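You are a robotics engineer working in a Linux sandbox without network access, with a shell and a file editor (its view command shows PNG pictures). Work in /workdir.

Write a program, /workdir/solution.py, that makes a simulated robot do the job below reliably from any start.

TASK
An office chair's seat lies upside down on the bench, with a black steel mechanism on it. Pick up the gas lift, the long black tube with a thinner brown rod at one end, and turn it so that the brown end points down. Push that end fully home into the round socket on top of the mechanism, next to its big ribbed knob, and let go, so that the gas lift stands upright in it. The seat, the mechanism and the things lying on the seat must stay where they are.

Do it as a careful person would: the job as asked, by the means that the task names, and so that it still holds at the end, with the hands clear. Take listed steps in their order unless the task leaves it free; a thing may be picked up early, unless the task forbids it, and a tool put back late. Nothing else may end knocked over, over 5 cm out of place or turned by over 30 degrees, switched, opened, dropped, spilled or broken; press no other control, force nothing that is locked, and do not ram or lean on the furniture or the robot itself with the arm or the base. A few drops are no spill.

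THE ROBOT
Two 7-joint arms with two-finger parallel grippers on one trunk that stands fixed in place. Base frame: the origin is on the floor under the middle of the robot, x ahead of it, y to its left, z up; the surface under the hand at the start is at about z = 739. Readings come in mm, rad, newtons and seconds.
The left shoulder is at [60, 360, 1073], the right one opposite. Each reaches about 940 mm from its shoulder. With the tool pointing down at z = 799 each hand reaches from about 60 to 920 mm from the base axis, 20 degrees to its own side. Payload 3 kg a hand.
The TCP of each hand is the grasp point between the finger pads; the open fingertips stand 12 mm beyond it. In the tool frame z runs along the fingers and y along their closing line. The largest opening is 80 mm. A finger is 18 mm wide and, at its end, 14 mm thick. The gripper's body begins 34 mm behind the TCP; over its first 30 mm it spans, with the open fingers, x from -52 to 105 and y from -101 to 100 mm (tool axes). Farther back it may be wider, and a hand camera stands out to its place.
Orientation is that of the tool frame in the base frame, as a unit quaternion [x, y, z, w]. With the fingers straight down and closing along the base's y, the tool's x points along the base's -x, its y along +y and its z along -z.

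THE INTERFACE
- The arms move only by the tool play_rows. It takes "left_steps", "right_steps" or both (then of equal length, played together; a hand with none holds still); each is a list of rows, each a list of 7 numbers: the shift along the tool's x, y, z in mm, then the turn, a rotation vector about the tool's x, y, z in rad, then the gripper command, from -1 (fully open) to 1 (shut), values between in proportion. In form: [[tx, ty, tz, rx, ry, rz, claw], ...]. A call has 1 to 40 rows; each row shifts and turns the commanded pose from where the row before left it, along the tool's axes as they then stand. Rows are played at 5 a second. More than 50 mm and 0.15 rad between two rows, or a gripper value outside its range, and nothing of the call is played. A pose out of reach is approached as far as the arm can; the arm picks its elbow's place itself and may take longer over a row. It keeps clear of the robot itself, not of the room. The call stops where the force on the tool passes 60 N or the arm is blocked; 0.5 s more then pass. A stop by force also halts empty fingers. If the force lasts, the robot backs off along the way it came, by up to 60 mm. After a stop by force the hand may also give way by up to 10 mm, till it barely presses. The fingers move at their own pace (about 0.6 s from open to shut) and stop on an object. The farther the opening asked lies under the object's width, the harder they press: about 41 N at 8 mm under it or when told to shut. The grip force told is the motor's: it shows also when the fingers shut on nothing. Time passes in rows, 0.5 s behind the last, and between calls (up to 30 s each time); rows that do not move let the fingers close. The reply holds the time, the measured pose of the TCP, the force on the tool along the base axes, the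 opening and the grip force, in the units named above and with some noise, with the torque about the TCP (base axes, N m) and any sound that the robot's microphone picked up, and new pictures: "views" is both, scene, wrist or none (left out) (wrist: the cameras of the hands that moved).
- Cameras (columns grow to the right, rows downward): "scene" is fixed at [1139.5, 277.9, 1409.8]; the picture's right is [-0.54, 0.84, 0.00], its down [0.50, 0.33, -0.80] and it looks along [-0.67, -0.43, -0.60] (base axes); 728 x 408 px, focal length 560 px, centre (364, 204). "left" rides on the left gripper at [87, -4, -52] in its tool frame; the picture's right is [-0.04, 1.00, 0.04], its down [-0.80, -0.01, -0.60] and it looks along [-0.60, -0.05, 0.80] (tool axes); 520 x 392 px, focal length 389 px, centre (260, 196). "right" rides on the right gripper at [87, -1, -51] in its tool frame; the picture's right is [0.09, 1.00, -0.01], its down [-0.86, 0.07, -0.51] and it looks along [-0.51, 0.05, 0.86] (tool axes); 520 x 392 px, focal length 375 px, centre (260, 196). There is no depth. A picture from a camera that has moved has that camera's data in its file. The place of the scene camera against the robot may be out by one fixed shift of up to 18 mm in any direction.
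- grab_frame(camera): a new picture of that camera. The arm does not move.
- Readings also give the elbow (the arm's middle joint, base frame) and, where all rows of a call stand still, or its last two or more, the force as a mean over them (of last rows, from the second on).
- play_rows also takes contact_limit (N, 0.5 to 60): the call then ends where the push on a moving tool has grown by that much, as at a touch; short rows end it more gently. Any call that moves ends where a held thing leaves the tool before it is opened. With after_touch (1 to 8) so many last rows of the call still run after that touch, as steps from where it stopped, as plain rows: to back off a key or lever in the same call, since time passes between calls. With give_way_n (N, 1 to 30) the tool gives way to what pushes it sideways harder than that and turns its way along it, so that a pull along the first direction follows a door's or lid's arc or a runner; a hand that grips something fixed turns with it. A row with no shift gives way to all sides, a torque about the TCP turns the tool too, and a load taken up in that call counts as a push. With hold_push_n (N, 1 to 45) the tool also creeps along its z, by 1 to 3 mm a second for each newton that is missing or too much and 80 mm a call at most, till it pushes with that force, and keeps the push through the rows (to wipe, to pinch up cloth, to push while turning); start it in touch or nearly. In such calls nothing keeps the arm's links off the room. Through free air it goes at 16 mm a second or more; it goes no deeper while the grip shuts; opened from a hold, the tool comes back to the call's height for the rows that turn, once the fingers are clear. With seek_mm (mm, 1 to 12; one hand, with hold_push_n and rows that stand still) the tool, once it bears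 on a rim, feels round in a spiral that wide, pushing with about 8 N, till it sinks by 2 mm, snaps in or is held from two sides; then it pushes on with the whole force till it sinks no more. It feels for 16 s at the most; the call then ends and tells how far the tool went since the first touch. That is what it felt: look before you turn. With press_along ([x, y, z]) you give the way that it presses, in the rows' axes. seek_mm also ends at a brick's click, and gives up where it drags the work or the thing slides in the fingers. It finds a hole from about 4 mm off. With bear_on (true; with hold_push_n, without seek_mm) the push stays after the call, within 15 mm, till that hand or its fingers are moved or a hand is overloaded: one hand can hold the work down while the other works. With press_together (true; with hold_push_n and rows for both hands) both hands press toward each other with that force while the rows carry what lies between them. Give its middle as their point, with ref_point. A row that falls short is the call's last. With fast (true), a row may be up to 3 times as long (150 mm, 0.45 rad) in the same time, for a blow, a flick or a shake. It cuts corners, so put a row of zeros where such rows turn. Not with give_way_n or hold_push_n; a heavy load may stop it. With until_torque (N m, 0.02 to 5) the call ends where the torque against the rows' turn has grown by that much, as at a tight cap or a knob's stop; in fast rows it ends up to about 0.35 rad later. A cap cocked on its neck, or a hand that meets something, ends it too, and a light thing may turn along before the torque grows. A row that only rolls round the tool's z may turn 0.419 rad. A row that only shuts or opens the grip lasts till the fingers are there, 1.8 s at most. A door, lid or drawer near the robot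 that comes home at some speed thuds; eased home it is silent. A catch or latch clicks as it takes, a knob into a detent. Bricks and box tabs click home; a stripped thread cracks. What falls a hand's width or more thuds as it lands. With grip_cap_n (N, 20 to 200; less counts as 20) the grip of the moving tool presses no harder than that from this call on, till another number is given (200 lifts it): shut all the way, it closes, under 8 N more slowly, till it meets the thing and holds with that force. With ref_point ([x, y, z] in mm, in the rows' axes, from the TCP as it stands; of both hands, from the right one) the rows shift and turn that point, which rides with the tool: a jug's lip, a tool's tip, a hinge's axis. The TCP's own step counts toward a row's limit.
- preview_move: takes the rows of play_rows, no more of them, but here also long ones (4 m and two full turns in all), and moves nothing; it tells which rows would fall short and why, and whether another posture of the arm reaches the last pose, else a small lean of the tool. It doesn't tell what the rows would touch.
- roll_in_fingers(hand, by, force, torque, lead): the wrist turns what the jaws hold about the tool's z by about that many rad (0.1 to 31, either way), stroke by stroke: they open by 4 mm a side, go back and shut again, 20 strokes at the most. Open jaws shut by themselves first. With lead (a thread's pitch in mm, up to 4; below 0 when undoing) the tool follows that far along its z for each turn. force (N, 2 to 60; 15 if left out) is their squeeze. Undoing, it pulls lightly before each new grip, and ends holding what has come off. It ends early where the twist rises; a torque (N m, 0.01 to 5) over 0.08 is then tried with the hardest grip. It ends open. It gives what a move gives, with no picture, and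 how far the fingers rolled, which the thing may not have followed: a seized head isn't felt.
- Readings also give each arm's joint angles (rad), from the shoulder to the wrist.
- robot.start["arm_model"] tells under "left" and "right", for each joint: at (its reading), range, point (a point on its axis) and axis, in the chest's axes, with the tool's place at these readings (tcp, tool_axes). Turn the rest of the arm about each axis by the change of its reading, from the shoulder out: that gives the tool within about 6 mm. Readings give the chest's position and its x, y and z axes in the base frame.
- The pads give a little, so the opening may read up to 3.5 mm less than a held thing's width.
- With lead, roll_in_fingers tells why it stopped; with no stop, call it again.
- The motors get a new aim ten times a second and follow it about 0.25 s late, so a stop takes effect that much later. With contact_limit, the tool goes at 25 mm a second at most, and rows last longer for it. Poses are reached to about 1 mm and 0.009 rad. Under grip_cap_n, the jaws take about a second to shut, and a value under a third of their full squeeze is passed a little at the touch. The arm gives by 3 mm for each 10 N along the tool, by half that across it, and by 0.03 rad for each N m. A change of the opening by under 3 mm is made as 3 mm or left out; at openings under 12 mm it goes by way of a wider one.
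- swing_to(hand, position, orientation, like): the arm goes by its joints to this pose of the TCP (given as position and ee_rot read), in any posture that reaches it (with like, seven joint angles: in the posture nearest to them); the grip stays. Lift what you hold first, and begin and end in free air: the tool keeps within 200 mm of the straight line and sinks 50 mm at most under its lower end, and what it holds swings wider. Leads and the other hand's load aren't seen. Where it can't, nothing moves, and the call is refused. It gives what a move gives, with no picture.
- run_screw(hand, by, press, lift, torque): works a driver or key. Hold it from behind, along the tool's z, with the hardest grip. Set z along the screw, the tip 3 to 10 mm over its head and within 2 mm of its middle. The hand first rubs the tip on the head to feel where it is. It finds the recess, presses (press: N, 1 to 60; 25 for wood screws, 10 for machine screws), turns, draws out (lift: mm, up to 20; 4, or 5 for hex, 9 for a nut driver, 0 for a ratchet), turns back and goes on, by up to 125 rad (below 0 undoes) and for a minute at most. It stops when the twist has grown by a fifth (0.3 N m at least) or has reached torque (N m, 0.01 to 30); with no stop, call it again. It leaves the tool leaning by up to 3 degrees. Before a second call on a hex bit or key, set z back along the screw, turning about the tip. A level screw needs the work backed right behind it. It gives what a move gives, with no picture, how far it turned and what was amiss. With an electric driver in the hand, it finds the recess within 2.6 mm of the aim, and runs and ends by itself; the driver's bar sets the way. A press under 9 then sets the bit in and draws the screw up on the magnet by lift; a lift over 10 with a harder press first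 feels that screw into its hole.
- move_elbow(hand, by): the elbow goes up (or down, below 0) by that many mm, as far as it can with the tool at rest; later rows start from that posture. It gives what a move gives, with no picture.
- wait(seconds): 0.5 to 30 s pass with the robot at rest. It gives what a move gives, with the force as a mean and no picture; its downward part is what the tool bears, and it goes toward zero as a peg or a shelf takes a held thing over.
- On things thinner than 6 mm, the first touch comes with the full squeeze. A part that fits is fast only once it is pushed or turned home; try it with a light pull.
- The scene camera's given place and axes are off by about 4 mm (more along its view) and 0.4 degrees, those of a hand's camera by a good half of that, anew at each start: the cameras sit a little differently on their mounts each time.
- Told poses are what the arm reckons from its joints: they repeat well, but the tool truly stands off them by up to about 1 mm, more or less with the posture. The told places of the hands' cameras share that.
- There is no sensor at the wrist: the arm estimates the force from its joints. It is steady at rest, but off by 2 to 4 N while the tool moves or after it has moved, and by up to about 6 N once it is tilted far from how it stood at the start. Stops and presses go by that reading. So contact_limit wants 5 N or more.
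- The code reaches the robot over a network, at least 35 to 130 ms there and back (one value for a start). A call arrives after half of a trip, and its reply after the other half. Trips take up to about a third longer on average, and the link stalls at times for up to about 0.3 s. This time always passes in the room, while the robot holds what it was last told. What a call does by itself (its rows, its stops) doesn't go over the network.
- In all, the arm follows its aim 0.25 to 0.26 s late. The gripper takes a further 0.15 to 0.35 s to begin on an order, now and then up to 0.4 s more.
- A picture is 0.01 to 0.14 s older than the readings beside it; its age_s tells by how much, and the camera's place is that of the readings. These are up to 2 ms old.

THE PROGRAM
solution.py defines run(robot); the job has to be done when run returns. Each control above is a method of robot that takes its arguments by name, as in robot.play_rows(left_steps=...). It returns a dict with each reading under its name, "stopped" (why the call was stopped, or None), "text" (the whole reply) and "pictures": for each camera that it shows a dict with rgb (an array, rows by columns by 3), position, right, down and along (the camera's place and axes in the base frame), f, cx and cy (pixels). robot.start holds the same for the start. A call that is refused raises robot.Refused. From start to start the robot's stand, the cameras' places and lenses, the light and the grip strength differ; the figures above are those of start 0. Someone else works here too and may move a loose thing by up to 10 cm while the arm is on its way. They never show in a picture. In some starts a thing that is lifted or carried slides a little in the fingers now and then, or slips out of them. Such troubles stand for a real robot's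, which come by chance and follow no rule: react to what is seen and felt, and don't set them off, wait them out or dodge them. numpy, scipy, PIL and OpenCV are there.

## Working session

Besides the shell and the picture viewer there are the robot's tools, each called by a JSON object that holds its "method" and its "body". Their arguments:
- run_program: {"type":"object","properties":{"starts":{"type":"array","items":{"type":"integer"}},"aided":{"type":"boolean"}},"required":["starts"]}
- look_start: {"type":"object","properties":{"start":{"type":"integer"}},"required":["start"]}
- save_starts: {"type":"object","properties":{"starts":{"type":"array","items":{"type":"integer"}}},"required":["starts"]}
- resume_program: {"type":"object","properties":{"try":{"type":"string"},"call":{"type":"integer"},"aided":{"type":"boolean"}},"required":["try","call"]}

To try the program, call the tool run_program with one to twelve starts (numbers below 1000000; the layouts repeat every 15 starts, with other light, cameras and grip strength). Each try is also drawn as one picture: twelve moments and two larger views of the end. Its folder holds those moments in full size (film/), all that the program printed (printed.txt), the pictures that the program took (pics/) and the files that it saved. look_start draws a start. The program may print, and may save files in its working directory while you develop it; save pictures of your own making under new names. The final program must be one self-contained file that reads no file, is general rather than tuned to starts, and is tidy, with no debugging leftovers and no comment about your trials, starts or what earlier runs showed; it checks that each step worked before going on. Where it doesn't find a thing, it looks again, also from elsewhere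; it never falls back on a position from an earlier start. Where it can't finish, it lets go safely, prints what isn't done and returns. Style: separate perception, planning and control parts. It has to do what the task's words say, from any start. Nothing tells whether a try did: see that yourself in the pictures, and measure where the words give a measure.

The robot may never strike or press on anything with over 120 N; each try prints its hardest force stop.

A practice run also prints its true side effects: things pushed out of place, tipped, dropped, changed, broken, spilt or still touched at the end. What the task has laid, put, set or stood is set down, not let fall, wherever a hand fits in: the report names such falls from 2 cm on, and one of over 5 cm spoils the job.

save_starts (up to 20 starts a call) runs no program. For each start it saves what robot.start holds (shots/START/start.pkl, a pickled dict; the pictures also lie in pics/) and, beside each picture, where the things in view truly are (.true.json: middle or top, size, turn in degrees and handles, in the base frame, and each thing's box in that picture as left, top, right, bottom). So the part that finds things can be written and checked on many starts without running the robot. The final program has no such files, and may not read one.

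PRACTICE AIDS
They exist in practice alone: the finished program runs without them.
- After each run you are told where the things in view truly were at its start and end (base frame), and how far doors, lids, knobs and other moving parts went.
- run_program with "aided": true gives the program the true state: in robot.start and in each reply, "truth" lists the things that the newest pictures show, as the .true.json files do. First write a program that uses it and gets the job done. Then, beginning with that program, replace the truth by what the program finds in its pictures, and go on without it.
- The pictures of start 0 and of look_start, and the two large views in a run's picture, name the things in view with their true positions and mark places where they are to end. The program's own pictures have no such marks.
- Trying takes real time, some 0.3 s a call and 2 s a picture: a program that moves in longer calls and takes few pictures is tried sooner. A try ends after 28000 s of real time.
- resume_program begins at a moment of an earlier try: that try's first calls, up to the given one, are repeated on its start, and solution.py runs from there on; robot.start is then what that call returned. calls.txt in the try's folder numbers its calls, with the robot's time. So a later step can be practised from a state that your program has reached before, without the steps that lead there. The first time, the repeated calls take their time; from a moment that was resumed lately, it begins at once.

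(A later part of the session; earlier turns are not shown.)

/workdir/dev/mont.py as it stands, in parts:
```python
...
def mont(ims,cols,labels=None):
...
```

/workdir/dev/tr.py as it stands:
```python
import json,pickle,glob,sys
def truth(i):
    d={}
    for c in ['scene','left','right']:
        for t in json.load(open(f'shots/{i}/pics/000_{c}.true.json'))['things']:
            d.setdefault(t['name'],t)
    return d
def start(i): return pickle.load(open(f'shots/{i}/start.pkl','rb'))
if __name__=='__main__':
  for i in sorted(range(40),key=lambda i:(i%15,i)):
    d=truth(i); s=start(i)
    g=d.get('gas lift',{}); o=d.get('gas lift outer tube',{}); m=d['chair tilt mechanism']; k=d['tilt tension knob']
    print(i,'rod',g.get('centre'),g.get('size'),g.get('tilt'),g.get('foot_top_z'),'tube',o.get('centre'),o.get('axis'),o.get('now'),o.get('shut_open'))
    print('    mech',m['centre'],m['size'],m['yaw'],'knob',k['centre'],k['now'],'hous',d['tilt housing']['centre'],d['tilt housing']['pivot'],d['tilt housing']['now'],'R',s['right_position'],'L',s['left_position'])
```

```bash
cd /workdir; sed -i 's/sorted(range(40),key/sorted([int(p.split("\/")[1]) for p in glob.glob("shots\/*\/start.pkl")],key/' dev/tr.py; python3 dev/tr.py; python3 - <<'E'
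import sys; sys.path.insert(0,'dev')
from tr import *
for i in range(15):
    d=truth(i); g=d['gas lift']['centre']
    print(i,g)
    for k,v in d.items():
        if k in('gas lift','gas lift outer tube','machine screw','tilt housing','chair tilt mechanism','tilt tension knob'):continue
        print('    ',k,[v['centre'][0]-g[0],v['centre'][1]-g[1]],v.get('size'),v.get('foot_top_z'),v.get('handles'))
E
```

```text
0 rod [777.0, -290.0, 835.0] [30.0, 29.0, 191.0] 0 [739.0, 930.0] tube [777.0, -290.0, 1028.0] [0.0, 0.0, -1.0] -0.0 [0.0, 106.0]
    mech [760.0, 68.0, 840.0] [203.0, 274.0, 42.0] -97.0 knob [693.0, 76.0, 908.0] 0.0 hous [739.0, 71.0, 852.0] [783.0, 66.0, 847.0] -0.0 R [539.1, -299.0, 1068.5] L [498.8, 181.9, 1104.1]
15 rod [777.0, -290.0, 835.0] [30.0, 29.0, 191.0] 0 [739.0, 930.0] tube [777.0, -290.0, 1028.0] [0.0, 0.0, -1.0] -0.0 [0.0, 106.0]
    mech [760.0, 68.0, 840.0] [203.0, 274.0, 42.0] -97.0 knob [693.0, 76.0, 908.0] 0.0 hous [739.0, 71.0, 852.0] [783.0, 66.0, 847.0] -0.0 R [517.0, -313.3, 1067.0] L [546.3, 193.6, 1116.7]
30 rod [777.0, -291.0, 835.0] [30.0, 29.0, 191.0] 0 [739.0, 930.0] tube [777.0, -291.0, 1028.0] [0.0, 0.0, -1.0] -0.0 [0.0, 106.0]
    mech [760.0, 68.0, 840.0] [203.0, 274.0, 42.0] -97.0 knob [693.0, 76.0, 908.0] 0.0 hous [739.0, 71.0, 852.0] [783.0, 65.0, 847.0] -0.0 R [514.0, -302.3, 1068.6] L [568.4, 251.8, 1129.4]
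1 rod [727.0, -108.0, 700.0] [27.0, 27.0, 174.0] 90 [687.0, 714.0] tube [553.0, -125.0, 700.0] [1.0, 0.1, 0.0] -0.0 [0.0, 97.0]
    mech [761.0, 202.0, 768.0] [184.0, 249.0, 38.0] -90.0 knob [700.0, 202.0, 830.0] 0.0 hous [742.0, 202.0, 778.0] [783.0, 202.0, 774.0] -0.0 R [509.2, -140.6, 1021.0] L [591.8, 300.7, 967.2]
16 rod [692.0, -143.0, 750.0] [29.0, 29.0, 186.0] 90 [736.0, 764.0] tube [504.0, -144.0, 750.0] [1.0, 0.01, 0.0] -0.0 [0.0, 103.0]
    mech [731.0, 202.0, 822.0] [198.0, 267.0, 41.0] -90.0 knob [665.0, 202.0, 889.0] 0.0 hous [711.0, 202.0, 834.0] [754.0, 202.0, 829.0] -0.0 R [550.9, -152.5, 1038.0] L [524.1, 327.4, 1112.8]
31 rod [727.0, -108.0, 700.0] [27.0, 27.0, 174.0] 90 [687.0, 714.0] tube [553.0, -125.0, 700.0] [1.0, 0.1, 0.0] -0.0 [0.0, 97.0]
    mech [761.0, 202.0, 768.0] [184.0, 249.0, 38.0] -90.0 knob [700.0, 202.0, 830.0] 0.0 hous [742.0, 202.0, 778.0] [783.0, 202.0, 774.0] -0.0 R [623.9, -236.5, 1041.0] L [479.6, 295.8, 1022.4]
2 rod [735.0, -163.0, 683.0] [27.0, 26.0, 168.0] 90 [670.0, 696.0] tube [566.0, -151.0, 683.0] [1.0, -0.07, 0.0] -0.0 [0.0, 93.0]
    mech [776.0, 145.0, 748.0] [179.0, 241.0, 37.0] -91.0 knob [716.0, 146.0, 808.0] 0.0 hous [757.0, 146.0, 758.0] [797.0, 145.0, 754.0] -0.0 R [575.7, -237.4, 989.8] L [513.1, 264.5, 1014.9]
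17 rod [735.0, -163.0, 683.0] [27.0, 26.0, 168.0] 90 [670.0, 696.0] tube [566.0, -151.0, 683.0] [1.0, -0.07, 0.0] -0.0 [0.0, 93.0]
    mech [776.0, 146.0, 748.0] [179.0, 241.0, 37.0] -91.0 knob [716.0, 147.0, 808.0] 0.0 hous [757.0, 146.0, 758.0] [796.0, 145.0, 754.0] -0.0 R [533.7, -203.3, 1022.4] L [486.7, 295.1, 1023.3]
3 rod [759.0, -257.0, 850.0] [31.0, 30.0, 193.0] 0 [753.0, 947.0] tube [759.0, -257.0, 1045.0] [0.0, 0.0, -1.0] -0.0 [0.0, 107.0]
    mech [751.0, 101.0, 855.0] [205.0, 277.0, 43.0] -96.0 knob [683.0, 108.0, 924.0] 0.0 hous [730.0, 104.0, 867.0] [775.0, 99.0, 862.0] -0.0 R [595.1, -237.4, 1054.0] L [643.3, 272.5, 1125.3]
18 rod [759.0, -257.0, 850.0] [31.0, 30.0, 193.0] 0 [753.0, 947.0] tube [759.0, -257.0, 1045.0] [0.0, 0.0, -1.0] -0.0 [0.0, 107.0]
    mech [751.0, 101.0, 855.0] [205.0, 277.0, 43.0] -96.0 knob [683.0, 108.0, 924.0] 0.0 hous [730.0, 103.0, 867.0] [775.0, 99.0, 862.0] -0.0 R [515.0, -292.3, 1098.0] L [502.0, 244.1, 1065.3]
33 rod [759.0, -257.0, 850.0] [31.0, 30.0, 193.0] 0 [753.0, 947.0] tube [759.0, -257.0, 1045.0] [0.0, 0.0, -1.0] -0.0 [0.0, 107.0]
    mech [751.0, 101.0, 855.0] [205.0, 277.0, 43.0] -96.0 knob [683.0, 108.0, 924.0] 0.0 hous [730.0, 104.0, 867.0] [775.0, 99.0, 862.0] -0.0 R [607.1, -247.5, 1134.6] L [651.2, 253.9, 1160.4]
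4 rod [828.0, -110.0, 665.0] [26.0, 26.0, 167.0] 90 [652.0, 678.0] tube [660.0, -113.0, 665.0] [1.0, 0.02, 0.0] -0.0 [0.0, 93.0]
    mech [835.0, 192.0, 730.0] [177.0, 240.0, 37.0] -85.0 knob [776.0, 188.0, 789.0] 0.0 hous [817.0, 191.0, 740.0] [855.0, 194.0, 735.0] -0.0 R [607.9, -132.7, 938.1] L [614.7, 316.7, 949.1]
19 rod [828.0, -110.0, 665.0] [26.0, 26.0, 167.0] 90 [652.0, 678.0] tube [660.0, -114.0, 665.0] [1.0, 0.02, 0.0] -0.0 [0.0, 93.0]
    mech [835.0, 192.0, 730.0] [177.0, 240.0, 37.0] -85.0 knob [776.0, 187.0, 789.0] 0.0 hous [817.0, 191.0, 740.0] [855.0, 194.0, 735.0] -0.0 R [583.1, -184.0, 984.3] L [541.9, 250.6, 973.6]
34 rod [861.0, -168.0, 837.0] [30.0, 30.0, 193.0] 0 [740.0, 933.0] tube [861.0, -168.0, 1031.0] [0.0, 0.0, -1.0] -0.0 [0.0, 107.0]
    mech [773.0, 187.0, 842.0] [205.0, 276.0, 42.0] -85.0 knob [705.0, 181.0, 911.0] 0.0 hous [752.0, 185.0, 854.0] [796.0, 189.0, 849.0] -0.0 R [649.4, -220.2, 1056.6] L [534.2, 295.6, 1146.7]
5 rod [731.0, -269.0, 851.0] [30.0, 30.0, 192.0] 0 [755.0, 947.0] tube [731.0, -269.0, 1045.0] [0.0, 0.0, -1.0] -0.0 [0.0, 107.0]
    mech [713.0, 93.0, 856.0] [204.0, 275.0, 42.0] -97.0 knob [645.0, 101.0, 925.0] 0.0 hous [692.0, 95.0, 868.0] [736.0, 90.0, 863.0] -0.0 R [512.6, -234.1, 1096.7] L [549.7, 252.9, 1135.2]
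20 rod [731.0, -269.0, 851.0] [30.0, 30.0, 192.0] 0 [755.0, 947.0] tube [731.0, -269.0, 1045.0] [0.0, 0.0, -1.0] -0.0 [0.0, 107.0]
    mech [713.0, 93.0, 856.0] [204.0, 275.0, 42.0] -97.0 knob [645.0, 101.0, 925.0] 0.0 hous [692.0, 95.0, 868.0] [736.0, 90.0, 863.0] -0.0 R [547.6, -208.6, 1149.1] L [561.5, 215.2, 1154.2]
35 rod [731.0, -269.0, 851.0] [30.0, 30.0, 192.0] 0 [755.0, 947.0] tube [731.0, -269.0, 1045.0] [0.0, 0.0, -1.0] -0.0 [0.0, 107.0]
    mech [713.0, 93.0, 856.0] [204.0, 275.0, 42.0] -97.0 knob [645.0, 101.0, 925.0] 0.0 hous [692.0, 95.0, 868.0] [736.0, 90.0, 863.0] -0.0 R [543.4, -215.5, 1089.6] L [545.1, 232.5, 1083.6]
6 rod [740.0, -250.0, 838.0] [30.0, 29.0, 192.0] 0 [742.0, 934.0] tube [739.0, -250.0, 1031.0] [0.0, 0.0, -1.0] -0.0 [0.0, 106.0]
    mech [702.0, 121.0, 843.0] [203.0, 275.0, 42.0] -93.0 knob [634.0, 125.0, 911.0] 0.0 hous [681.0, 122.0, 854.0] [725.0, 120.0, 849.0] -0.0 R [654.2, -241.4, 1087.6] L [559.1, 186.4, 1104.6]
21 rod [708.0, -194.0, 676.0] [27.0, 26.0, 168.0] 90 [663.0, 689.0] tube [539.0, -181.0, 676.0] [1.0, -0.08, 0.0] -0.0 [0.0, 94.0]
    mech [759.0, 119.0, 741.0] [179.0, 241.0, 37.0] -93.0 knob [699.0, 122.0, 801.0] 0.0 hous [740.0, 120.0, 751.0] [779.0, 118.0, 747.0] -0.0 R [570.3, -272.3, 945.6] L [505.3, 248.1, 991.3]
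36 rod [740.0, -250.0, 838.0] [30.0, 29.0, 192.0] 0 [742.0, 934.0] tube [739.0, -250.0, 1031.0] [0.0, 0.0, -1.0] -0.0 [0.0, 106.0]
    mech [702.0, 121.0, 843.0] [203.0, 275.0, 42.0] -93.0 knob [634.0, 125.0, 911.0] 0.0 hous [681.0, 122.0, 854.0] [725.0, 120.0, 849.0] -0.0 R [638.4, -208.0, 1110.6] L [644.4, 202.3, 1108.8]
7 rod [762.0, -163.0, 849.0] [30.0, 30.0, 193.0] 0 [752.0, 945.0] tube [762.0, -163.0, 1043.0] [0.0, 0.0, -1.0] -0.0 [0.0, 107.0]
    mech [694.0, 188.0, 854.0] [204.0, 276.0, 42.0] -88.0 knob [625.0, 186.0, 923.0] 0.0 hous [673.0, 187.0, 866.0] [717.0, 189.0, 861.0] -0.0 R [555.4, -116.1, 1076.0] L [554.9, 345.1, 1057.6]
22 rod [762.0, -163.0, 849.0] [30.0, 30.0, 193.0] 0 [752.0, 945.0] tube [762.0, -163.0, 1043.0] [0.0, 0.0, -1.0] -0.0 [0.0, 107.0]
    mech [694.0, 188.0, 854.0] [204.0, 276.0, 42.0] -88.0 knob [625.0, 186.0, 923.0] 0.0 hous [673.0, 187.0, 866.0] [717.0, 189.0, 861.0] -0.0 R [503.3, -109.9, 1138.2] L [564.5, 322.1, 1052.0]
37 rod [762.0, -163.0, 849.0] [30.0, 30.0, 193.0] 0 [752.0, 945.0] tube [762.0, -163.0, 1043.0] [0.0, 0.0, -1.0] -0.0 [0.0, 107.0]
    mech [694.0, 188.0, 854.0] [204.0, 276.0, 42.0] -88.0 knob [625.0, 186.0, 923.0] 0.0 hous [673.0, 187.0, 866.0] [717.0, 189.0, 861.0] -0.0 R [647.8, -248.8, 1141.9] L [523.6, 313.3, 1054.6]
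8 rod [766.0, -297.0, 842.0] [30.0, 29.0, 192.0] 0 [746.0, 938.0] tube [766.0, -297.0, 1036.0] [0.0, 0.0, -1.0] -0.0 [0.0, 107.0]
    mech [745.0, 50.0, 847.0] [203.0, 275.0, 42.0] -95.0 knob [677.0, 56.0, 916.0] 0.0 hous [724.0, 52.0, 859.0] [768.0, 49.0, 854.0] -0.0 R [544.1, -249.7, 1077.3] L [614.6, 178.4, 1101.5]
23 rod [766.0, -297.0, 842.0] [30.0, 29.0, 192.0] 0 [746.0, 938.0] tube [766.0, -297.0, 1036.0] [0.0, 0.0, -1.0] -0.0 [0.0, 107.0]
    mech [745.0, 50.0, 847.0] [203.0, 275.0, 42.0] -95.0 knob [677.0, 56.0, 916.0] 0.0 hous [724.0, 52.0, 859.0] [768.0, 49.0, 854.0] -0.0 R [519.6, -293.7, 1150.8] L [574.0, 184.9, 1078.4]
38 rod [766.0, -297.0, 842.0] [30.0, 29.0, 192.0] 0 [746.0, 938.0] tube [766.0, -297.0, 1036.0] [0.0, 0.0, -1.0] -0.0 [0.0, 107.0]
    mech [745.0, 50.0, 847.0] [203.0, 275.0, 42.0] -95.0 knob [677.0, 56.0, 916.0] 0.0 hous [724.0, 52.0, 859.0] [768.0, 49.0, 854.0] -0.0 R [623.9, -274.8, 1050.4] L [504.9, 201.2, 1046.7]
9 rod [726.0, -226.0, 847.0] [30.0, 29.0, 191.0] 0 [751.0, 943.0] tube [726.0, -226.0, 1040.0] [0.0, 0.0, -1.0] -0.0 [0.0, 106.0]
    mech [707.0, 134.0, 852.0] [203.0, 274.0, 42.0] -93.0 knob [639.0, 138.0, 920.0] 0.0 hous [685.0, 135.0, 864.0] [730.0, 133.0, 859.0] -0.0 R [629.5, -228.8, 1073.2] L [604.4, 316.3, 1143.4]
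24 rod [726.0, -226.0, 847.0] [30.0, 29.0, 191.0] 0 [751.0, 943.0] tube [726.0, -226.0, 1040.0] [0.0, 0.0, -1.0] -0.0 [0.0, 106.0]
    mech [707.0, 134.0, 852.0] [203.0, 274.0, 42.0] -93.0 knob [639.0, 138.0, 920.0] 0.0 hous [686.0, 135.0, 864.0] [730.0, 133.0, 859.0] -0.0 R [463.6, -233.3, 1120.8] L [539.7, 236.7, 1140.3]
39 rod [726.0, -226.0, 847.0] [30.0, 29.0, 191.0] 0 [751.0, 943.0] tube [726.0, -226.0, 1040.0] [0.0, 0.0, -1.0] -0.0 [0.0, 106.0]
    mech [707.0, 134.0, 852.0] [203.0, 274.0, 42.0] -93.0 knob [639.0, 138.0, 920.0] 0.0 hous [685.0, 135.0, 864.0] [730.0, 133.0, 859.0] -0.0 R [642.3, -229.6, 1111.9] L [535.8, 257.3, 1132.3]
10 rod [794.0, -171.0, 658.0] [26.0, 26.0, 166.0] 90 [646.0, 671.0] tube [628.0, -151.0, 658.0] [0.99, -0.12, 0.0] -0.0 [0.0, 92.0]
    mech [853.0, 118.0, 723.0] [176.0, 238.0, 36.0] -96.0 knob [795.0, 124.0, 782.0] 0.0 hous [835.0, 120.0, 733.0] [873.0, 116.0, 729.0] -0.0 R [580.3, -220.4, 944.7] L [570.6, 297.6, 1000.0]
0 [777.0, -290.0, 835.0]
     seat height lever [-22.0, 136.0] None None [[787.0, -198.0, 865.0]]
     long cross-head screwdriver [-161.0, 260.0] [34.0, 34.0, 228.0] [811.0, 853.0] None
     oil can [-226.0, -306.0] [197.0, 83.0, 197.0] [739.0, 936.0] [[525.0, -503.0, 803.0]]
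     chair seat [-23.0, 358.0] [529.0, 565.0, 92.0] [739.0, 831.0] None
     sponge [-47.0, -254.0] None None None
1 [727.0, -108.0, 700.0]
     long cross-head screwdriver [-85.0, 205.0] [31.0, 31.0, 205.0] [741.0, 780.0] None
     chair seat [29.0, 310.0] [481.0, 514.0, 84.0] [676.0, 760.0] None
     seat height lever [55.0, 109.0] None None [[815.0, -36.0, 791.0]]
2 [735.0, -163.0, 683.0]
     seat height lever [56.0, 113.0] None None [[823.0, -86.0, 770.0]]
     long cross-head screwdriver [-77.0, 209.0] [29.0, 29.0, 193.0] [722.0, 759.0] None
     chair seat [36.0, 308.0] [466.0, 498.0, 81.0] [659.0, 740.0] None
     sponge [92.0, -227.0] None None None
     scrubbing brush [20.0, -352.0] [165.0, 63.0, 85.0] [659.0, 744.0] [[755.0, -505.0, 735.0]]
3 [759.0, -257.0, 850.0]
     lid [-13.0, -176.0] [34.0, 34.0, 14.0] [972.0, 986.0] None
     seat height lever [-8.0, 134.0] None None [[784.0, -168.0, 881.0]]
     oil can [-214.0, -149.0] [200.0, 84.0, 200.0] [753.0, 953.0] [[521.0, -311.0, 817.0]]
     long cross-head screwdriver [-152.0, 256.0] [34.0, 34.0, 232.0] [825.0, 868.0] None
     water bottle [-13.0, -176.0] [69.0, 69.0, 229.0] [753.0, 982.0] None
     chair seat [-14.0, 358.0] [536.0, 572.0, 93.0] [753.0, 846.0] None
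4 [828.0, -110.0, 665.0]
     long cross-head screwdriver [-100.0, 193.0] [30.0, 30.0, 197.0] [704.0, 742.0] None
     seat height lever [41.0, 111.0] None None [[904.0, -32.0, 752.0]]
     chair seat [2.0, 301.0] [463.0, 495.0, 80.0] [642.0, 722.0] None
     sponge [86.0, -176.0] None None None
5 [731.0, -269.0, 851.0]
     seat height lever [-23.0, 139.0] None None [[740.0, -176.0, 882.0]]
     long cross-head screwdriver [-163.0, 263.0] [35.0, 35.0, 222.0] [827.0, 871.0] None
     chair seat [-24.0, 362.0] [532.0, 568.0, 92.0] [755.0, 848.0] None
     sponge [-95.0, -247.0] None None None
6 [740.0, -250.0, 838.0]
     seat height lever [-28.0, 149.0] None None [[747.0, -144.0, 868.0]]
     long cross-head screwdriver [-176.0, 263.0] [36.0, 36.0, 229.0] [813.0, 858.0] None
     chair seat [-44.0, 371.0] [530.0, 566.0, 92.0] [742.0, 834.0] None
     sponge [-42.0, -210.0] None None None
7 [762.0, -163.0, 849.0]
     seat height lever [-39.0, 129.0] None None [[762.0, -74.0, 879.0]]
     long cross-head screwdriver [-197.0, 230.0] [35.0, 35.0, 230.0] [824.0, 868.0] None
     oil can [-149.0, -154.0] [199.0, 83.0, 199.0] [752.0, 951.0] [[604.0, -220.0, 816.0]]
     chair seat [-74.0, 350.0] [533.0, 569.0, 93.0] [752.0, 845.0] None
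8 [766.0, -297.0, 842.0]
     kitchen roll [-229.0, -131.0] [119.0, 119.0, 245.0] [746.0, 991.0] None
     seat height lever [-18.0, 124.0] None None [[781.0, -216.0, 873.0]]
     long cross-head screwdriver [-162.0, 243.0] [35.0, 35.0, 224.0] [818.0, 862.0] None
     chair seat [-27.0, 347.0] [531.0, 567.0, 92.0] [746.0, 839.0] None
9 [726.0, -226.0, 847.0]
     seat height lever [-10.0, 138.0] None None [[750.0, -131.0, 877.0]]
     mug [-160.0, -161.0] [123.0, 83.0, 101.0] [751.0, 852.0] [[510.0, -394.0, 810.0]]
     long cross-head screwdriver [-157.0, 252.0] [35.0, 35.0, 222.0] [822.0, 867.0] None
     chair seat [-25.0, 360.0] [529.0, 565.0, 92.0] [751.0, 843.0] None
     sponge [56.0, -257.0] None None None
10 [794.0, -171.0, 658.0]
     seat height lever [59.0, 96.0] None None [[881.0, -113.0, 745.0]]
     long cross-head screwdriver [-64.0, 201.0] [31.0, 31.0, 190.0] [697.0, 736.0] None
11 [782.0, -104.0, 838.0]
     seat height lever [-39.0, 140.0] None None [[784.0, -1.0, 869.0]]
     long cross-head screwdriver [-204.0, 231.0] [36.0, 36.0, 223.0] [814.0, 859.0] None
     chair seat [-90.0, 359.0] [534.0, 570.0, 93.0] [742.0, 835.0] None
     oil can [-197.0, -205.0] [199.0, 84.0, 199.0] [742.0, 941.0] [[506.0, -367.0, 806.0]]
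12 [698.0, -157.0, 751.0]
     seat height lever [54.0, 136.0] None None [[791.0, -59.0, 850.0]]
     long cross-head screwdriver [-103.0, 231.0] [33.0, 33.0, 227.0] [796.0, 838.0] None
     chair seat [14.0, 352.0] [523.0, 558.0, 91.0] [725.0, 816.0] None
     sponge [173.0, -273.0] None None None
13 [736.0, -244.0, 692.0]
     seat height lever [60.0, 113.0] None None [[827.0, -170.0, 781.0]]
     long cross-head screwdriver [-71.0, 217.0] [31.0, 31.0, 203.0] [732.0, 771.0] None
     chair seat [48.0, 313.0] [478.0, 510.0, 83.0] [668.0, 751.0] None
14 [760.0, -277.0, 840.0]
     seat height lever [-18.0, 141.0] None None [[777.0, -180.0, 871.0]]
     long cross-head screwdriver [-165.0, 256.0] [35.0, 35.0, 220.0] [815.0, 859.0] None
     chair seat [-32.0, 363.0] [532.0, 568.0, 92.0] [744.0, 836.0] NoneTraceback (most recent call last):
  File "/workdir/dev/tr.py", line 12, in <module>
    g=d.get('gas lift',{}); o=d.get('gas lift outer tube',{}); m=d['chair tilt mechanism']; k=d['tilt tension knob']
                                                                 ~^^^^^^^^^^^^^^^^^^^^^^^^
KeyError: 'chair tilt mechanism'
```

{"method": "save_starts", "body": {"starts": [40,41,42,43,44,45,46,47,48,49,50,51,52,53,54,55,56,57,58,59]}}

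```text
shots/40: start.pkl, pics/000_scene.true.json, pics/000_right.true.json, pics/000_left.true.json
shots/41: start.pkl, pics/000_scene.true.json, pics/000_right.true.json, pics/000_left.true.json
shots/42: start.pkl, pics/000_scene.true.json, pics/000_right.true.json, pics/000_left.true.json
shots/43: start.pkl, pics/000_scene.true.json, pics/000_right.true.json, pics/000_left.true.json
start 44: the simulator could not run this start; take another
shots/45: start.pkl, pics/000_scene.true.json, pics/000_right.true.json, pics/000_left.true.json
shots/46: start.pkl, pics/000_scene.true.json, pics/000_right.true.json, pics/000_left.true.json
shots/47: start.pkl, pics/000_scene.true.json, pics/000_right.true.json, pics/000_left.true.json
shots/48: start.pkl, pics/000_scene.true.json, pics/000_right.true.json, pics/000_left.true.json
shots/49: start.pkl, pics/000_scene.true.json, pics/000_right.true.json, pics/000_left.true.json
start 50: the simulator could not run this start; take another
shots/51: start.pkl, pics/000_scene.true.json, pics/000_right.true.json, pics/000_left.true.json
shots/52: start.pkl, pics/000_scene.true.json, pics/000_right.true.json, pics/000_left.true.json
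shots/53: start.pkl, pics/000_scene.true.json, pics/000_right.true.json, pics/000_left.true.json
shots/54: start.pkl, pics/000_scene.true.json, pics/000_right.true.json, pics/000_left.true.json
shots/55: start.pkl, pics/000_scene.true.json, pics/000_right.true.json, pics/000_left.true.json
shots/56: start.pkl, pics/000_scene.true.json, pics/000_right.true.json, pics/000_left.true.json
shots/57: start.pkl, pics/000_scene.true.json, pics/000_right.true.json, pics/000_left.true.json
shots/58: start.pkl, pics/000_scene.true.json, pics/000_right.true.json, pics/000_left.true.json
shots/59: start.pkl, pics/000_scene.true.json, pics/000_right.true.json, pics/000_left.true.json
```

{"method": "save_starts", "body": {"starts": [1000,1001,1002,1003,1004,1005,1006,1007,1008,1009,1010,1011,1012,1013,1014,500015,500016,500017,500018,500019]}}

```text
shots/1000: start.pkl, pics/000_scene.true.json, pics/000_right.true.json, pics/000_left.true.json
shots/1001: start.pkl, pics/000_scene.true.json, pics/000_right.true.json, pics/000_left.true.json
shots/1002: start.pkl, pics/000_scene.true.json, pics/000_right.true.json, pics/000_left.true.json
shots/1003: start.pkl, pics/000_scene.true.json, pics/000_right.true.json, pics/000_left.true.json
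shots/1004: start.pkl, pics/000_scene.true.json, pics/000_right.true.json, pics/000_left.true.json
shots/1005: start.pkl, pics/000_scene.true.json, pics/000_right.true.json, pics/000_left.true.json
shots/1006: start.pkl, pics/000_scene.true.json, pics/000_right.true.json, pics/000_left.true.json
shots/1007: start.pkl, pics/000_scene.true.json, pics/000_right.true.json, pics/000_left.true.json
shots/1008: start.pkl, pics/000_scene.true.json, pics/000_right.true.json, pics/000_left.true.json
shots/1009: start.pkl, pics/000_scene.true.json, pics/000_right.true.json, pics/000_left.true.json
shots/1010: start.pkl, pics/000_scene.true.json, pics/000_right.true.json, pics/000_left.true.json
shots/1011: start.pkl, pics/000_scene.true.json, pics/000_right.true.json, pics/000_left.true.json
shots/1012: start.pkl, pics/000_scene.true.json, pics/000_right.true.json, pics/000_left.true.json
shots/1013: start.pkl, pics/000_scene.true.json, pics/000_right.true.json, pics/000_left.true.json
shots/1014: start.pkl, pics/000_scene.true.json, pics/000_right.true.json, pics/000_left.true.json
shots/500015: start.pkl, pics/000_scene.true.json, pics/000_right.true.json, pics/000_left.true.json
shots/500016: start.pkl, pics/000_scene.true.json, pics/000_right.true.json, pics/000_left.true.json
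shots/500017: start.pkl, pics/000_scene.true.json, pics/000_right.true.json, pics/000_left.true.json
shots/500018: start.pkl, pics/000_scene.true.json, pics/000_right.true.json, pics/000_left.true.json
shots/500019: start.pkl, pics/000_scene.true.json, pics/000_right.true.json, pics/000_left.true.json
```

```bash
cd /workdir; cat > dev/tr.py <<'E'
import json,pickle,glob,sys
def truth(i):
    d={}
    for c in ['scene','left','right']:
        for t in json.load(open(f'shots/{i}/pics/000_{c}.true.json'))['things']:
            d.setdefault(t['name'],t)
    return d
def start(i): return pickle.load(open(f'shots/{i}/start.pkl','rb'))
def ids(): return sorted([int(p.split("/")[1]) for p in glob.glob("shots/*/start.pkl")],key=lambda i:(i%15,i))
if __name__=='__main__':
  for i in ids():
    d=truth(i); s=start(i)
    g=d.get('gas lift',{}); o=d.get('gas lift outer tube',{}); m=d.get('chair tilt mechanism',{}); k=d['tilt tension knob']
    I=lambda v:None if v is None else [int(x) for x in v]
    print(i%15,i,'rod',I(g.get('centre')),I(g.get('size')),'ax',o.get('axis'),'knob',I(k['centre']),m.get('yaw'),'R',I(s['right_position']),'L',I(s['left_position']),s['chest position'][2], [round(s['pictures'][c]['f']) for c in ('scene','left','right')])
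E
python3 dev/tr.py
```

```text
0 0 rod [777, -290, 835] [30, 29, 191] ax [0.0, 0.0, -1.0] knob [693, 76, 908] -97.0 R [539, -299, 1068] L [498, 181, 1104] 1073.2 [560, 389, 375]
0 15 rod [777, -290, 835] [30, 29, 191] ax [0.0, 0.0, -1.0] knob [693, 76, 908] -97.0 R [517, -313, 1067] L [546, 193, 1116] 1072.9 [560, 350, 382]
0 30 rod [777, -291, 835] [30, 29, 191] ax [0.0, 0.0, -1.0] knob [693, 76, 908] -97.0 R [514, -302, 1068] L [568, 251, 1129] 1073.1 [560, 332, 330]
0 45 rod [777, -291, 835] [30, 29, 191] ax [0.0, 0.0, -1.0] knob [693, 76, 908] -97.0 R [477, -255, 1129] L [538, 227, 1145] 1073.1 [560, 363, 321]
0 1005 rod [777, -291, 835] [30, 29, 191] ax [0.0, 0.0, -1.0] knob [693, 76, 908] -97.0 R [519, -324, 1127] L [624, 261, 1048] 1073.0 [560, 355, 399]
1 1 rod [727, -108, 700] [27, 27, 174] ax [1.0, 0.1, 0.0] knob [700, 202, 830] -90.0 R [509, -140, 1021] L [591, 300, 967] 1072.9 [552, 360, 375]
1 16 rod [692, -143, 750] [29, 29, 186] ax [1.0, 0.01, 0.0] knob [665, 202, 889] -90.0 R [550, -152, 1038] L [524, 327, 1112] 1073.0 [560, 388, 358]
1 31 rod [727, -108, 700] [27, 27, 174] ax [1.0, 0.1, 0.0] knob [700, 202, 830] -90.0 R [623, -236, 1041] L [479, 295, 1022] 1072.9 [560, 331, 329]
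1 46 rod [727, -108, 700] [27, 27, 174] ax [1.0, 0.1, 0.0] knob [700, 202, 830] -90.0 R [556, -200, 975] L [585, 364, 1026] 1073.2 [560, 349, 358]
1 1006 rod [727, -108, 700] [27, 27, 174] ax [1.0, 0.1, 0.0] knob [700, 202, 830] None R [603, -131, 1021] L [440, 284, 1070] 1072.9 [560, 321, 377]
2 2 rod [735, -163, 683] [27, 26, 168] ax [1.0, -0.07, 0.0] knob [716, 146, 808] -91.0 R [575, -237, 989] L [513, 264, 1014] 1072.9 [552, 339, 394]
2 17 rod [735, -163, 683] [27, 26, 168] ax [1.0, -0.07, 0.0] knob [716, 147, 808] -91.0 R [533, -203, 1022] L [486, 295, 1023] 1072.9 [560, 394, 352]
2 47 rod [735, -163, 683] [27, 26, 168] ax [1.0, -0.07, 0.0] knob [716, 147, 808] -91.0 R [665, -172, 954] L [628, 292, 1023] 1072.9 [560, 387, 340]
2 1007 rod [767, -219, 847] [30, 29, 192] ax [0.0, 0.0, -1.0] knob [650, 147, 920] -91.0 R [626, -309, 1121] L [586, 215, 1139] 1073.0 [560, 316, 348]
3 3 rod [759, -257, 850] [31, 30, 193] ax [0.0, 0.0, -1.0] knob [683, 108, 924] -96.0 R [595, -237, 1054] L [643, 272, 1125] 1073.0 [560, 320, 358]
3 18 rod [759, -257, 850] [31, 30, 193] ax [0.0, 0.0, -1.0] knob [683, 108, 924] -96.0 R [515, -292, 1098] L [502, 244, 1065] 1072.9 [503, 327, 370]
3 33 rod [759, -257, 850] [31, 30, 193] ax [0.0, 0.0, -1.0] knob [683, 108, 924] -96.0 R [607, -247, 1134] L [651, 253, 1160] 1073.1 [515, 374, 340]
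3 48 rod [759, -257, 850] [31, 30, 193] ax [0.0, 0.0, -1.0] knob [683, 108, 924] -96.0 R [624, -301, 1115] L [592, 264, 1160] 1072.9 [560, 352, 333]
3 1008 rod [759, -257, 850] [31, 30, 193] ax [0.0, 0.0, -1.0] knob [683, 108, 924] -96.0 R [583, -309, 1080] L [596, 286, 1151] 1073.0 [560, 372, 327]
4 4 rod [828, -110, 665] [26, 26, 167] ax [1.0, 0.02, 0.0] knob [776, 188, 789] -85.0 R [607, -132, 938] L [614, 316, 949] 1072.8 [560, 354, 395]
4 19 rod [828, -110, 665] [26, 26, 167] ax [1.0, 0.02, 0.0] knob [776, 187, 789] -85.0 R [583, -184, 984] L [541, 250, 973] 1072.9 [532, 330, 353]
4 34 rod [861, -168, 837] [30, 30, 193] ax [0.0, 0.0, -1.0] knob [705, 181, 911] -85.0 R [649, -220, 1056] L [534, 295, 1146] 1073.1 [560, 370, 345]
4 49 rod [861, -168, 837] [30, 30, 193] ax [0.0, 0.0, -1.0] knob [705, 181, 911] -85.0 R [547, -151, 1125] L [481, 244, 1114] 1073.0 [560, 362, 342]
4 1009 rod [828, -110, 665] [26, 26, 167] ax [1.0, 0.02, 0.0] knob [776, 187, 789] None R [567, -180, 989] L [483, 272, 1024] 1072.9 [476, 318, 335]
5 5 rod [731, -269, 851] [30, 30, 192] ax [0.0, 0.0, -1.0] knob [645, 101, 925] -97.0 R [512, -234, 1096] L [549, 252, 1135] 1072.8 [560, 344, 400]
5 20 rod [731, -269, 851] [30, 30, 192] ax [0.0, 0.0, -1.0] knob [645, 101, 925] -97.0 R [547, -208, 1149] L [561, 215, 1154] 1073.1 [541, 346, 329]
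5 35 rod [731, -269, 851] [30, 30, 192] ax [0.0, 0.0, -1.0] knob [645, 101, 925] -97.0 R [543, -215, 1089] L [545, 232, 1083] 1073.0 [560, 327, 397]
5 1010 rod [731, -269, 851] [30, 30, 192] ax [0.0, 0.0, -1.0] knob [645, 101, 925] -97.0 R [558, -245, 1122] L [536, 228, 1152] 1073.0 [560, 354, 358]
5 500015 rod [731, -269, 851] [30, 30, 192] ax [0.0, 0.0, -1.0] knob [645, 101, 925] -97.0 R [525, -252, 1078] L [486, 188, 1146] 1073.1 [560, 329, 365]
6 6 rod [740, -250, 838] [30, 29, 192] ax [0.0, 0.0, -1.0] knob [634, 125, 911] -93.0 R [654, -241, 1087] L [559, 186, 1104] 1073.1 [542, 394, 387]
6 21 rod [708, -194, 676] [27, 26, 168] ax [1.0, -0.08, 0.0] knob [699, 122, 801] -93.0 R [570, -272, 945] L [505, 248, 991] 1073.2 [560, 332, 395]
6 36 rod [740, -250, 838] [30, 29, 192] ax [0.0, 0.0, -1.0] knob [634, 125, 911] -93.0 R [638, -208, 1110] L [644, 202, 1108] 1073.0 [517, 345, 319]
6 51 rod [708, -194, 676] [27, 26, 168] ax [1.0, -0.08, 0.0] knob [699, 122, 801] -93.0 R [521, -225, 983] L [489, 165, 1023] 1073.1 [560, 347, 319]
6 1011 rod [708, -194, 676] [27, 26, 168] ax [1.0, -0.08, 0.0] knob [699, 122, 801] -93.0 R [575, -235, 1012] L [582, 323, 1023] 1072.9 [560, 355, 330]
6 500016 rod [708, -194, 676] [27, 26, 168] ax [1.0, -0.08, 0.0] knob [699, 122, 801] -93.0 R [582, -196, 991] L [530, 201, 964] 1072.9 [528, 329, 344]
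7 7 rod [762, -163, 849] [30, 30, 193] ax [0.0, 0.0, -1.0] knob [625, 186, 923] -88.0 R [555, -116, 1076] L [554, 345, 1057] 1073.0 [560, 344, 386]
7 22 rod [762, -163, 849] [30, 30, 193] ax [0.0, 0.0, -1.0] knob [625, 186, 923] -88.0 R [503, -109, 1138] L [564, 322, 1052] 1073.0 [560, 351, 335]
7 37 rod [762, -163, 849] [30, 30, 193] ax [0.0, 0.0, -1.0] knob [625, 186, 923] -88.0 R [647, -248, 1141] L [523, 313, 1054] 1072.9 [560, 330, 391]
7 52 rod [762, -163, 849] [30, 30, 193] ax [0.0, 0.0, -1.0] knob [625, 186, 923] -88.0 R [662, -154, 1147] L [606, 283, 1104] 1072.9 [535, 340, 395]
7 1012 rod [762, -163, 849] [30, 30, 193] ax [0.0, 0.0, -1.0] knob [625, 186, 923] -88.0 R [634, -171, 1135] L [573, 261, 1069] 1072.9 [560, 356, 375]
7 500017 rod [762, -163, 849] [30, 30, 193] ax [0.0, 0.0, -1.0] knob [625, 186, 923] -88.0 R [547, -124, 1055] L [507, 217, 1122] 1072.9 [499, 394, 392]
8 8 rod [766, -297, 842] [30, 29, 192] ax [0.0, 0.0, -1.0] knob [677, 56, 916] -95.0 R [544, -249, 1077] L [614, 178, 1101] 1073.1 [560, 337, 348]
8 23 rod [766, -297, 842] [30, 29, 192] ax [0.0, 0.0, -1.0] knob [677, 56, 916] -95.0 R [519, -293, 1150] L [574, 184, 1078] 1072.9 [560, 372, 382]
8 38 rod [766, -297, 842] [30, 29, 192] ax [0.0, 0.0, -1.0] knob [677, 56, 916] -95.0 R [623, -274, 1050] L [504, 201, 1046] 1073.1 [560, 319, 366]
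8 53 rod [766, -297, 842] [30, 29, 192] ax [0.0, 0.0, -1.0] knob [677, 56, 916] -95.0 R [641, -264, 1115] L [507, 110, 1073] 1073.1 [560, 401, 343]
8 1013 rod [737, -239, 678] [27, 26, 168] ax [0.99, -0.15, 0.0] knob [743, 51, 803] -95.0 R [487, -304, 1000] L [501, 205, 1002] 1073.1 [533, 364, 347]
8 500018 rod [766, -297, 842] [30, 29, 192] ax [0.0, 0.0, -1.0] knob [677, 56, 916] -95.0 R [547, -360, 1073] L [485, 187, 1064] 1073.1 [560, 386, 316]
9 9 rod [726, -226, 847] [30, 29, 191] ax [0.0, 0.0, -1.0] knob [639, 138, 920] -93.0 R [629, -228, 1073] L [604, 316, 1143] 1073.3 [560, 398, 343]
9 24 rod [726, -226, 847] [30, 29, 191] ax [0.0, 0.0, -1.0] knob [639, 138, 920] -93.0 R [463, -233, 1120] L [539, 236, 1140] 1073.0 [560, 374, 374]
9 39 rod [726, -226, 847] [30, 29, 191] ax [0.0, 0.0, -1.0] knob [639, 138, 920] -93.0 R [642, -229, 1111] L [535, 257, 1132] 1073.0 [560, 365, 358]
9 54 rod [726, -226, 847] [30, 29, 191] ax [0.0, 0.0, -1.0] knob [639, 138, 920] -93.0 R [536, -178, 1072] L [511, 194, 1120] 1073.2 [560, 367, 341]
9 1014 rod [692, -172, 689] [27, 26, 169] ax [1.0, -0.01, 0.0] knob [701, 135, 815] -93.0 R [585, -261, 1038] L [495, 210, 1000] 1073.0 [528, 323, 387]
9 500019 rod [726, -226, 847] [30, 29, 191] ax [0.0, 0.0, -1.0] knob [639, 138, 920] -93.0 R [604, -200, 1093] L [567, 284, 1084] 1072.8 [560, 327, 378]
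10 10 rod [794, -171, 658] [26, 26, 166] ax [0.99, -0.12, 0.0] knob [795, 124, 782] -96.0 R [580, -220, 944] L [570, 297, 1000] 1072.8 [491, 370, 333]
10 25 rod [794, -171, 658] [26, 26, 166] ax [0.99, -0.12, 0.0] knob [795, 124, 782] None R [530, -219, 924] L [467, 267, 953] 1073.0 [560, 353, 351]
10 40 rod [794, -171, 658] [26, 26, 166] ax [0.99, -0.12, 0.0] knob [795, 124, 782] -96.0 R [541, -183, 972] L [646, 261, 1000] 1073.0 [560, 358, 373]
10 55 rod [794, -171, 658] [26, 26, 166] ax [0.99, -0.12, 0.0] knob [795, 124, 782] None R [492, -216, 947] L [516, 276, 1010] 1073.0 [448, 338, 387]
10 1000 rod [809, -239, 842] [31, 30, 194] ax [0.0, 0.0, -1.0] knob [716, 131, 917] -96.0 R [602, -208, 1145] L [499, 199, 1092] 1073.0 [541, 337, 330]
11 11 rod [782, -104, 838] [30, 30, 193] ax [0.0, 0.0, -1.0] knob [630, 249, 912] -84.0 R [555, -91, 1123] L [478, 366, 1092] 1073.0 [560, 326, 343]
11 26 rod [749, -47, 665] [26, 26, 167] ax [0.99, 0.17, 0.0] knob [702, 257, 789] -84.0 R [522, -65, 925] L [485, 369, 1023] 1073.0 [560, 334, 367]
11 41 rod [749, -47, 665] [26, 26, 167] ax [0.99, 0.17, 0.0] knob [702, 257, 789] -84.0 R [478, -74, 1008] L [488, 315, 966] 1072.9 [528, 330, 324]
11 56 rod [782, -104, 838] [30, 30, 193] ax [0.0, 0.0, -1.0] knob [630, 249, 912] -84.0 R [538, -167, 1053] L [569, 364, 1047] 1072.9 [560, 380, 399]
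11 1001 rod [749, -47, 665] [26, 26, 167] ax [0.99, 0.17, 0.0] knob [702, 257, 789] -84.0 R [479, -69, 990] L [564, 339, 1022] 1073.1 [560, 326, 365]
12 12 rod [698, -157, 751] [30, 29, 189] ax [1.0, 0.06, 0.0] knob [650, 191, 892] -86.0 R [642, -202, 1042] L [546, 267, 1102] 1073.1 [560, 348, 330]
12 27 rod [698, -157, 751] [30, 29, 189] ax [1.0, 0.06, 0.0] knob [650, 191, 892] -86.0 R [549, -153, 1069] L [487, 215, 1091] 1073.0 [531, 330, 383]
12 42 rod [698, -157, 751] [30, 29, 189] ax [1.0, 0.06, 0.0] knob [650, 191, 892] -86.0 R [499, -192, 1109] L [550, 290, 1130] 1073.1 [560, 347, 318]
12 57 rod [698, -157, 751] [30, 29, 189] ax [1.0, 0.06, 0.0] knob [650, 191, 892] -86.0 R [535, -194, 1121] L [486, 289, 1104] 1073.1 [544, 346, 357]
12 1002 rod [698, -157, 751] [30, 29, 189] ax [1.0, 0.06, 0.0] knob [650, 191, 892] -86.0 R [667, -162, 1090] L [602, 350, 1081] 1072.9 [516, 384, 333]
13 13 rod [736, -244, 692] [27, 27, 173] ax [1.0, 0.03, 0.0] knob [728, 73, 820] -94.0 R [521, -247, 970] L [489, 210, 1000] 1073.0 [560, 395, 320]
13 28 rod [711, -256, 722] [28, 28, 180] ax [1.0, -0.06, 0.0] knob [708, 75, 856] -94.0 R [548, -318, 1034] L [569, 146, 1050] 1072.9 [544, 350, 398]
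13 43 rod [690, -273, 752] [30, 29, 187] ax [1.0, -0.06, 0.0] knob [687, 76, 891] -94.0 R [531, -222, 1045] L [564, 165, 1056] 1073.1 [560, 380, 392]
13 58 rod [690, -273, 752] [30, 29, 187] ax [1.0, -0.06, 0.0] knob [687, 76, 891] -94.0 R [582, -292, 1109] L [607, 207, 1118] 1073.0 [526, 389, 320]
13 1003 rod [736, -244, 692] [27, 27, 173] ax [1.0, 0.03, 0.0] knob [728, 73, 820] -94.0 R [481, -178, 988] L [526, 154, 956] 1073.0 [560, 393, 386]
14 14 rod [760, -277, 840] [30, 30, 192] ax [0.0, 0.0, -1.0] knob [665, 90, 914] -93.0 R [548, -243, 1091] L [650, 252, 1138] 1073.0 [560, 366, 338]
14 29 rod [760, -277, 840] [30, 30, 192] ax [0.0, 0.0, -1.0] knob [665, 90, 914] -93.0 R [498, -199, 1043] L [501, 130, 1138] 1073.0 [560, 371, 393]
14 59 rod [704, -242, 723] [28, 28, 180] ax [1.0, -0.06, 0.0] knob [699, 89, 857] -93.0 R [592, -298, 1019] L [651, 186, 1081] 1072.9 [514, 396, 367]
14 1004 rod [760, -277, 840] [30, 30, 192] ax [0.0, 0.0, -1.0] knob [665, 90, 914] -93.0 R [550, -301, 1142] L [536, 152, 1090] 1073.2 [503, 376, 339]
```

```bash
cd /workdir; cat > dev/geo.py <<'E'
import sys; sys.path.insert(0,'dev')
from tr import *; from mont import mont
import numpy as np,cv2
from PIL import Image
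def proj(p,P):
    d=np.asarray(P,float)-p['position']; z=d@p['along']
    return np.stack([p['cx']+p['f']*(d@p['right'])/z,p['cy']+p['f']*(d@p['down'])/z],-1)
ims=[];lab=[]
for i,c in [(4,'right'),(13,'right'),(12,'right'),(2,'right'),(7,'scene'),(5,'scene'),(6,'right'),(2,'scene')]:
    d=truth(i); p=start(i)['pictures'][c]
    g=np.array(d['gas lift']['centre']); o=np.array(d['gas lift outer tube']['centre']); L=d['gas lift']['size'][2]; k=L/180
    a=(o-g)/np.linalg.norm(o-g); tip=g-a*L/2
    n=np.cross(a,g-p['position']); n/=np.linalg.norm(n)
    S,T=np.meshgrid(np.arange(-20,420,1/3),np.arange(-35,35,1/3))
    uv=proj(p,tip+k*S[...,None]*a+k*T[...,None]*n).astype(np.float32)-0.5
    im=cv2.remap(p['rgb'],uv[...,0],uv[...,1],cv2.INTER_CUBIC)
    im=(255*(im/255.)**0.6).astype(np.uint8)
    for s in range(0,401,20):
        x=(s+20)*3; cv2.line(im,(x,0),(x,12 if s%100 else 25),(255,0,0),1)
    ims.append(im);lab.append(i)
Image.fromarray(mont(ims,1,lab)).save('dev/o.png')
E
python3 dev/geo.py
```

```text
(no output)
```

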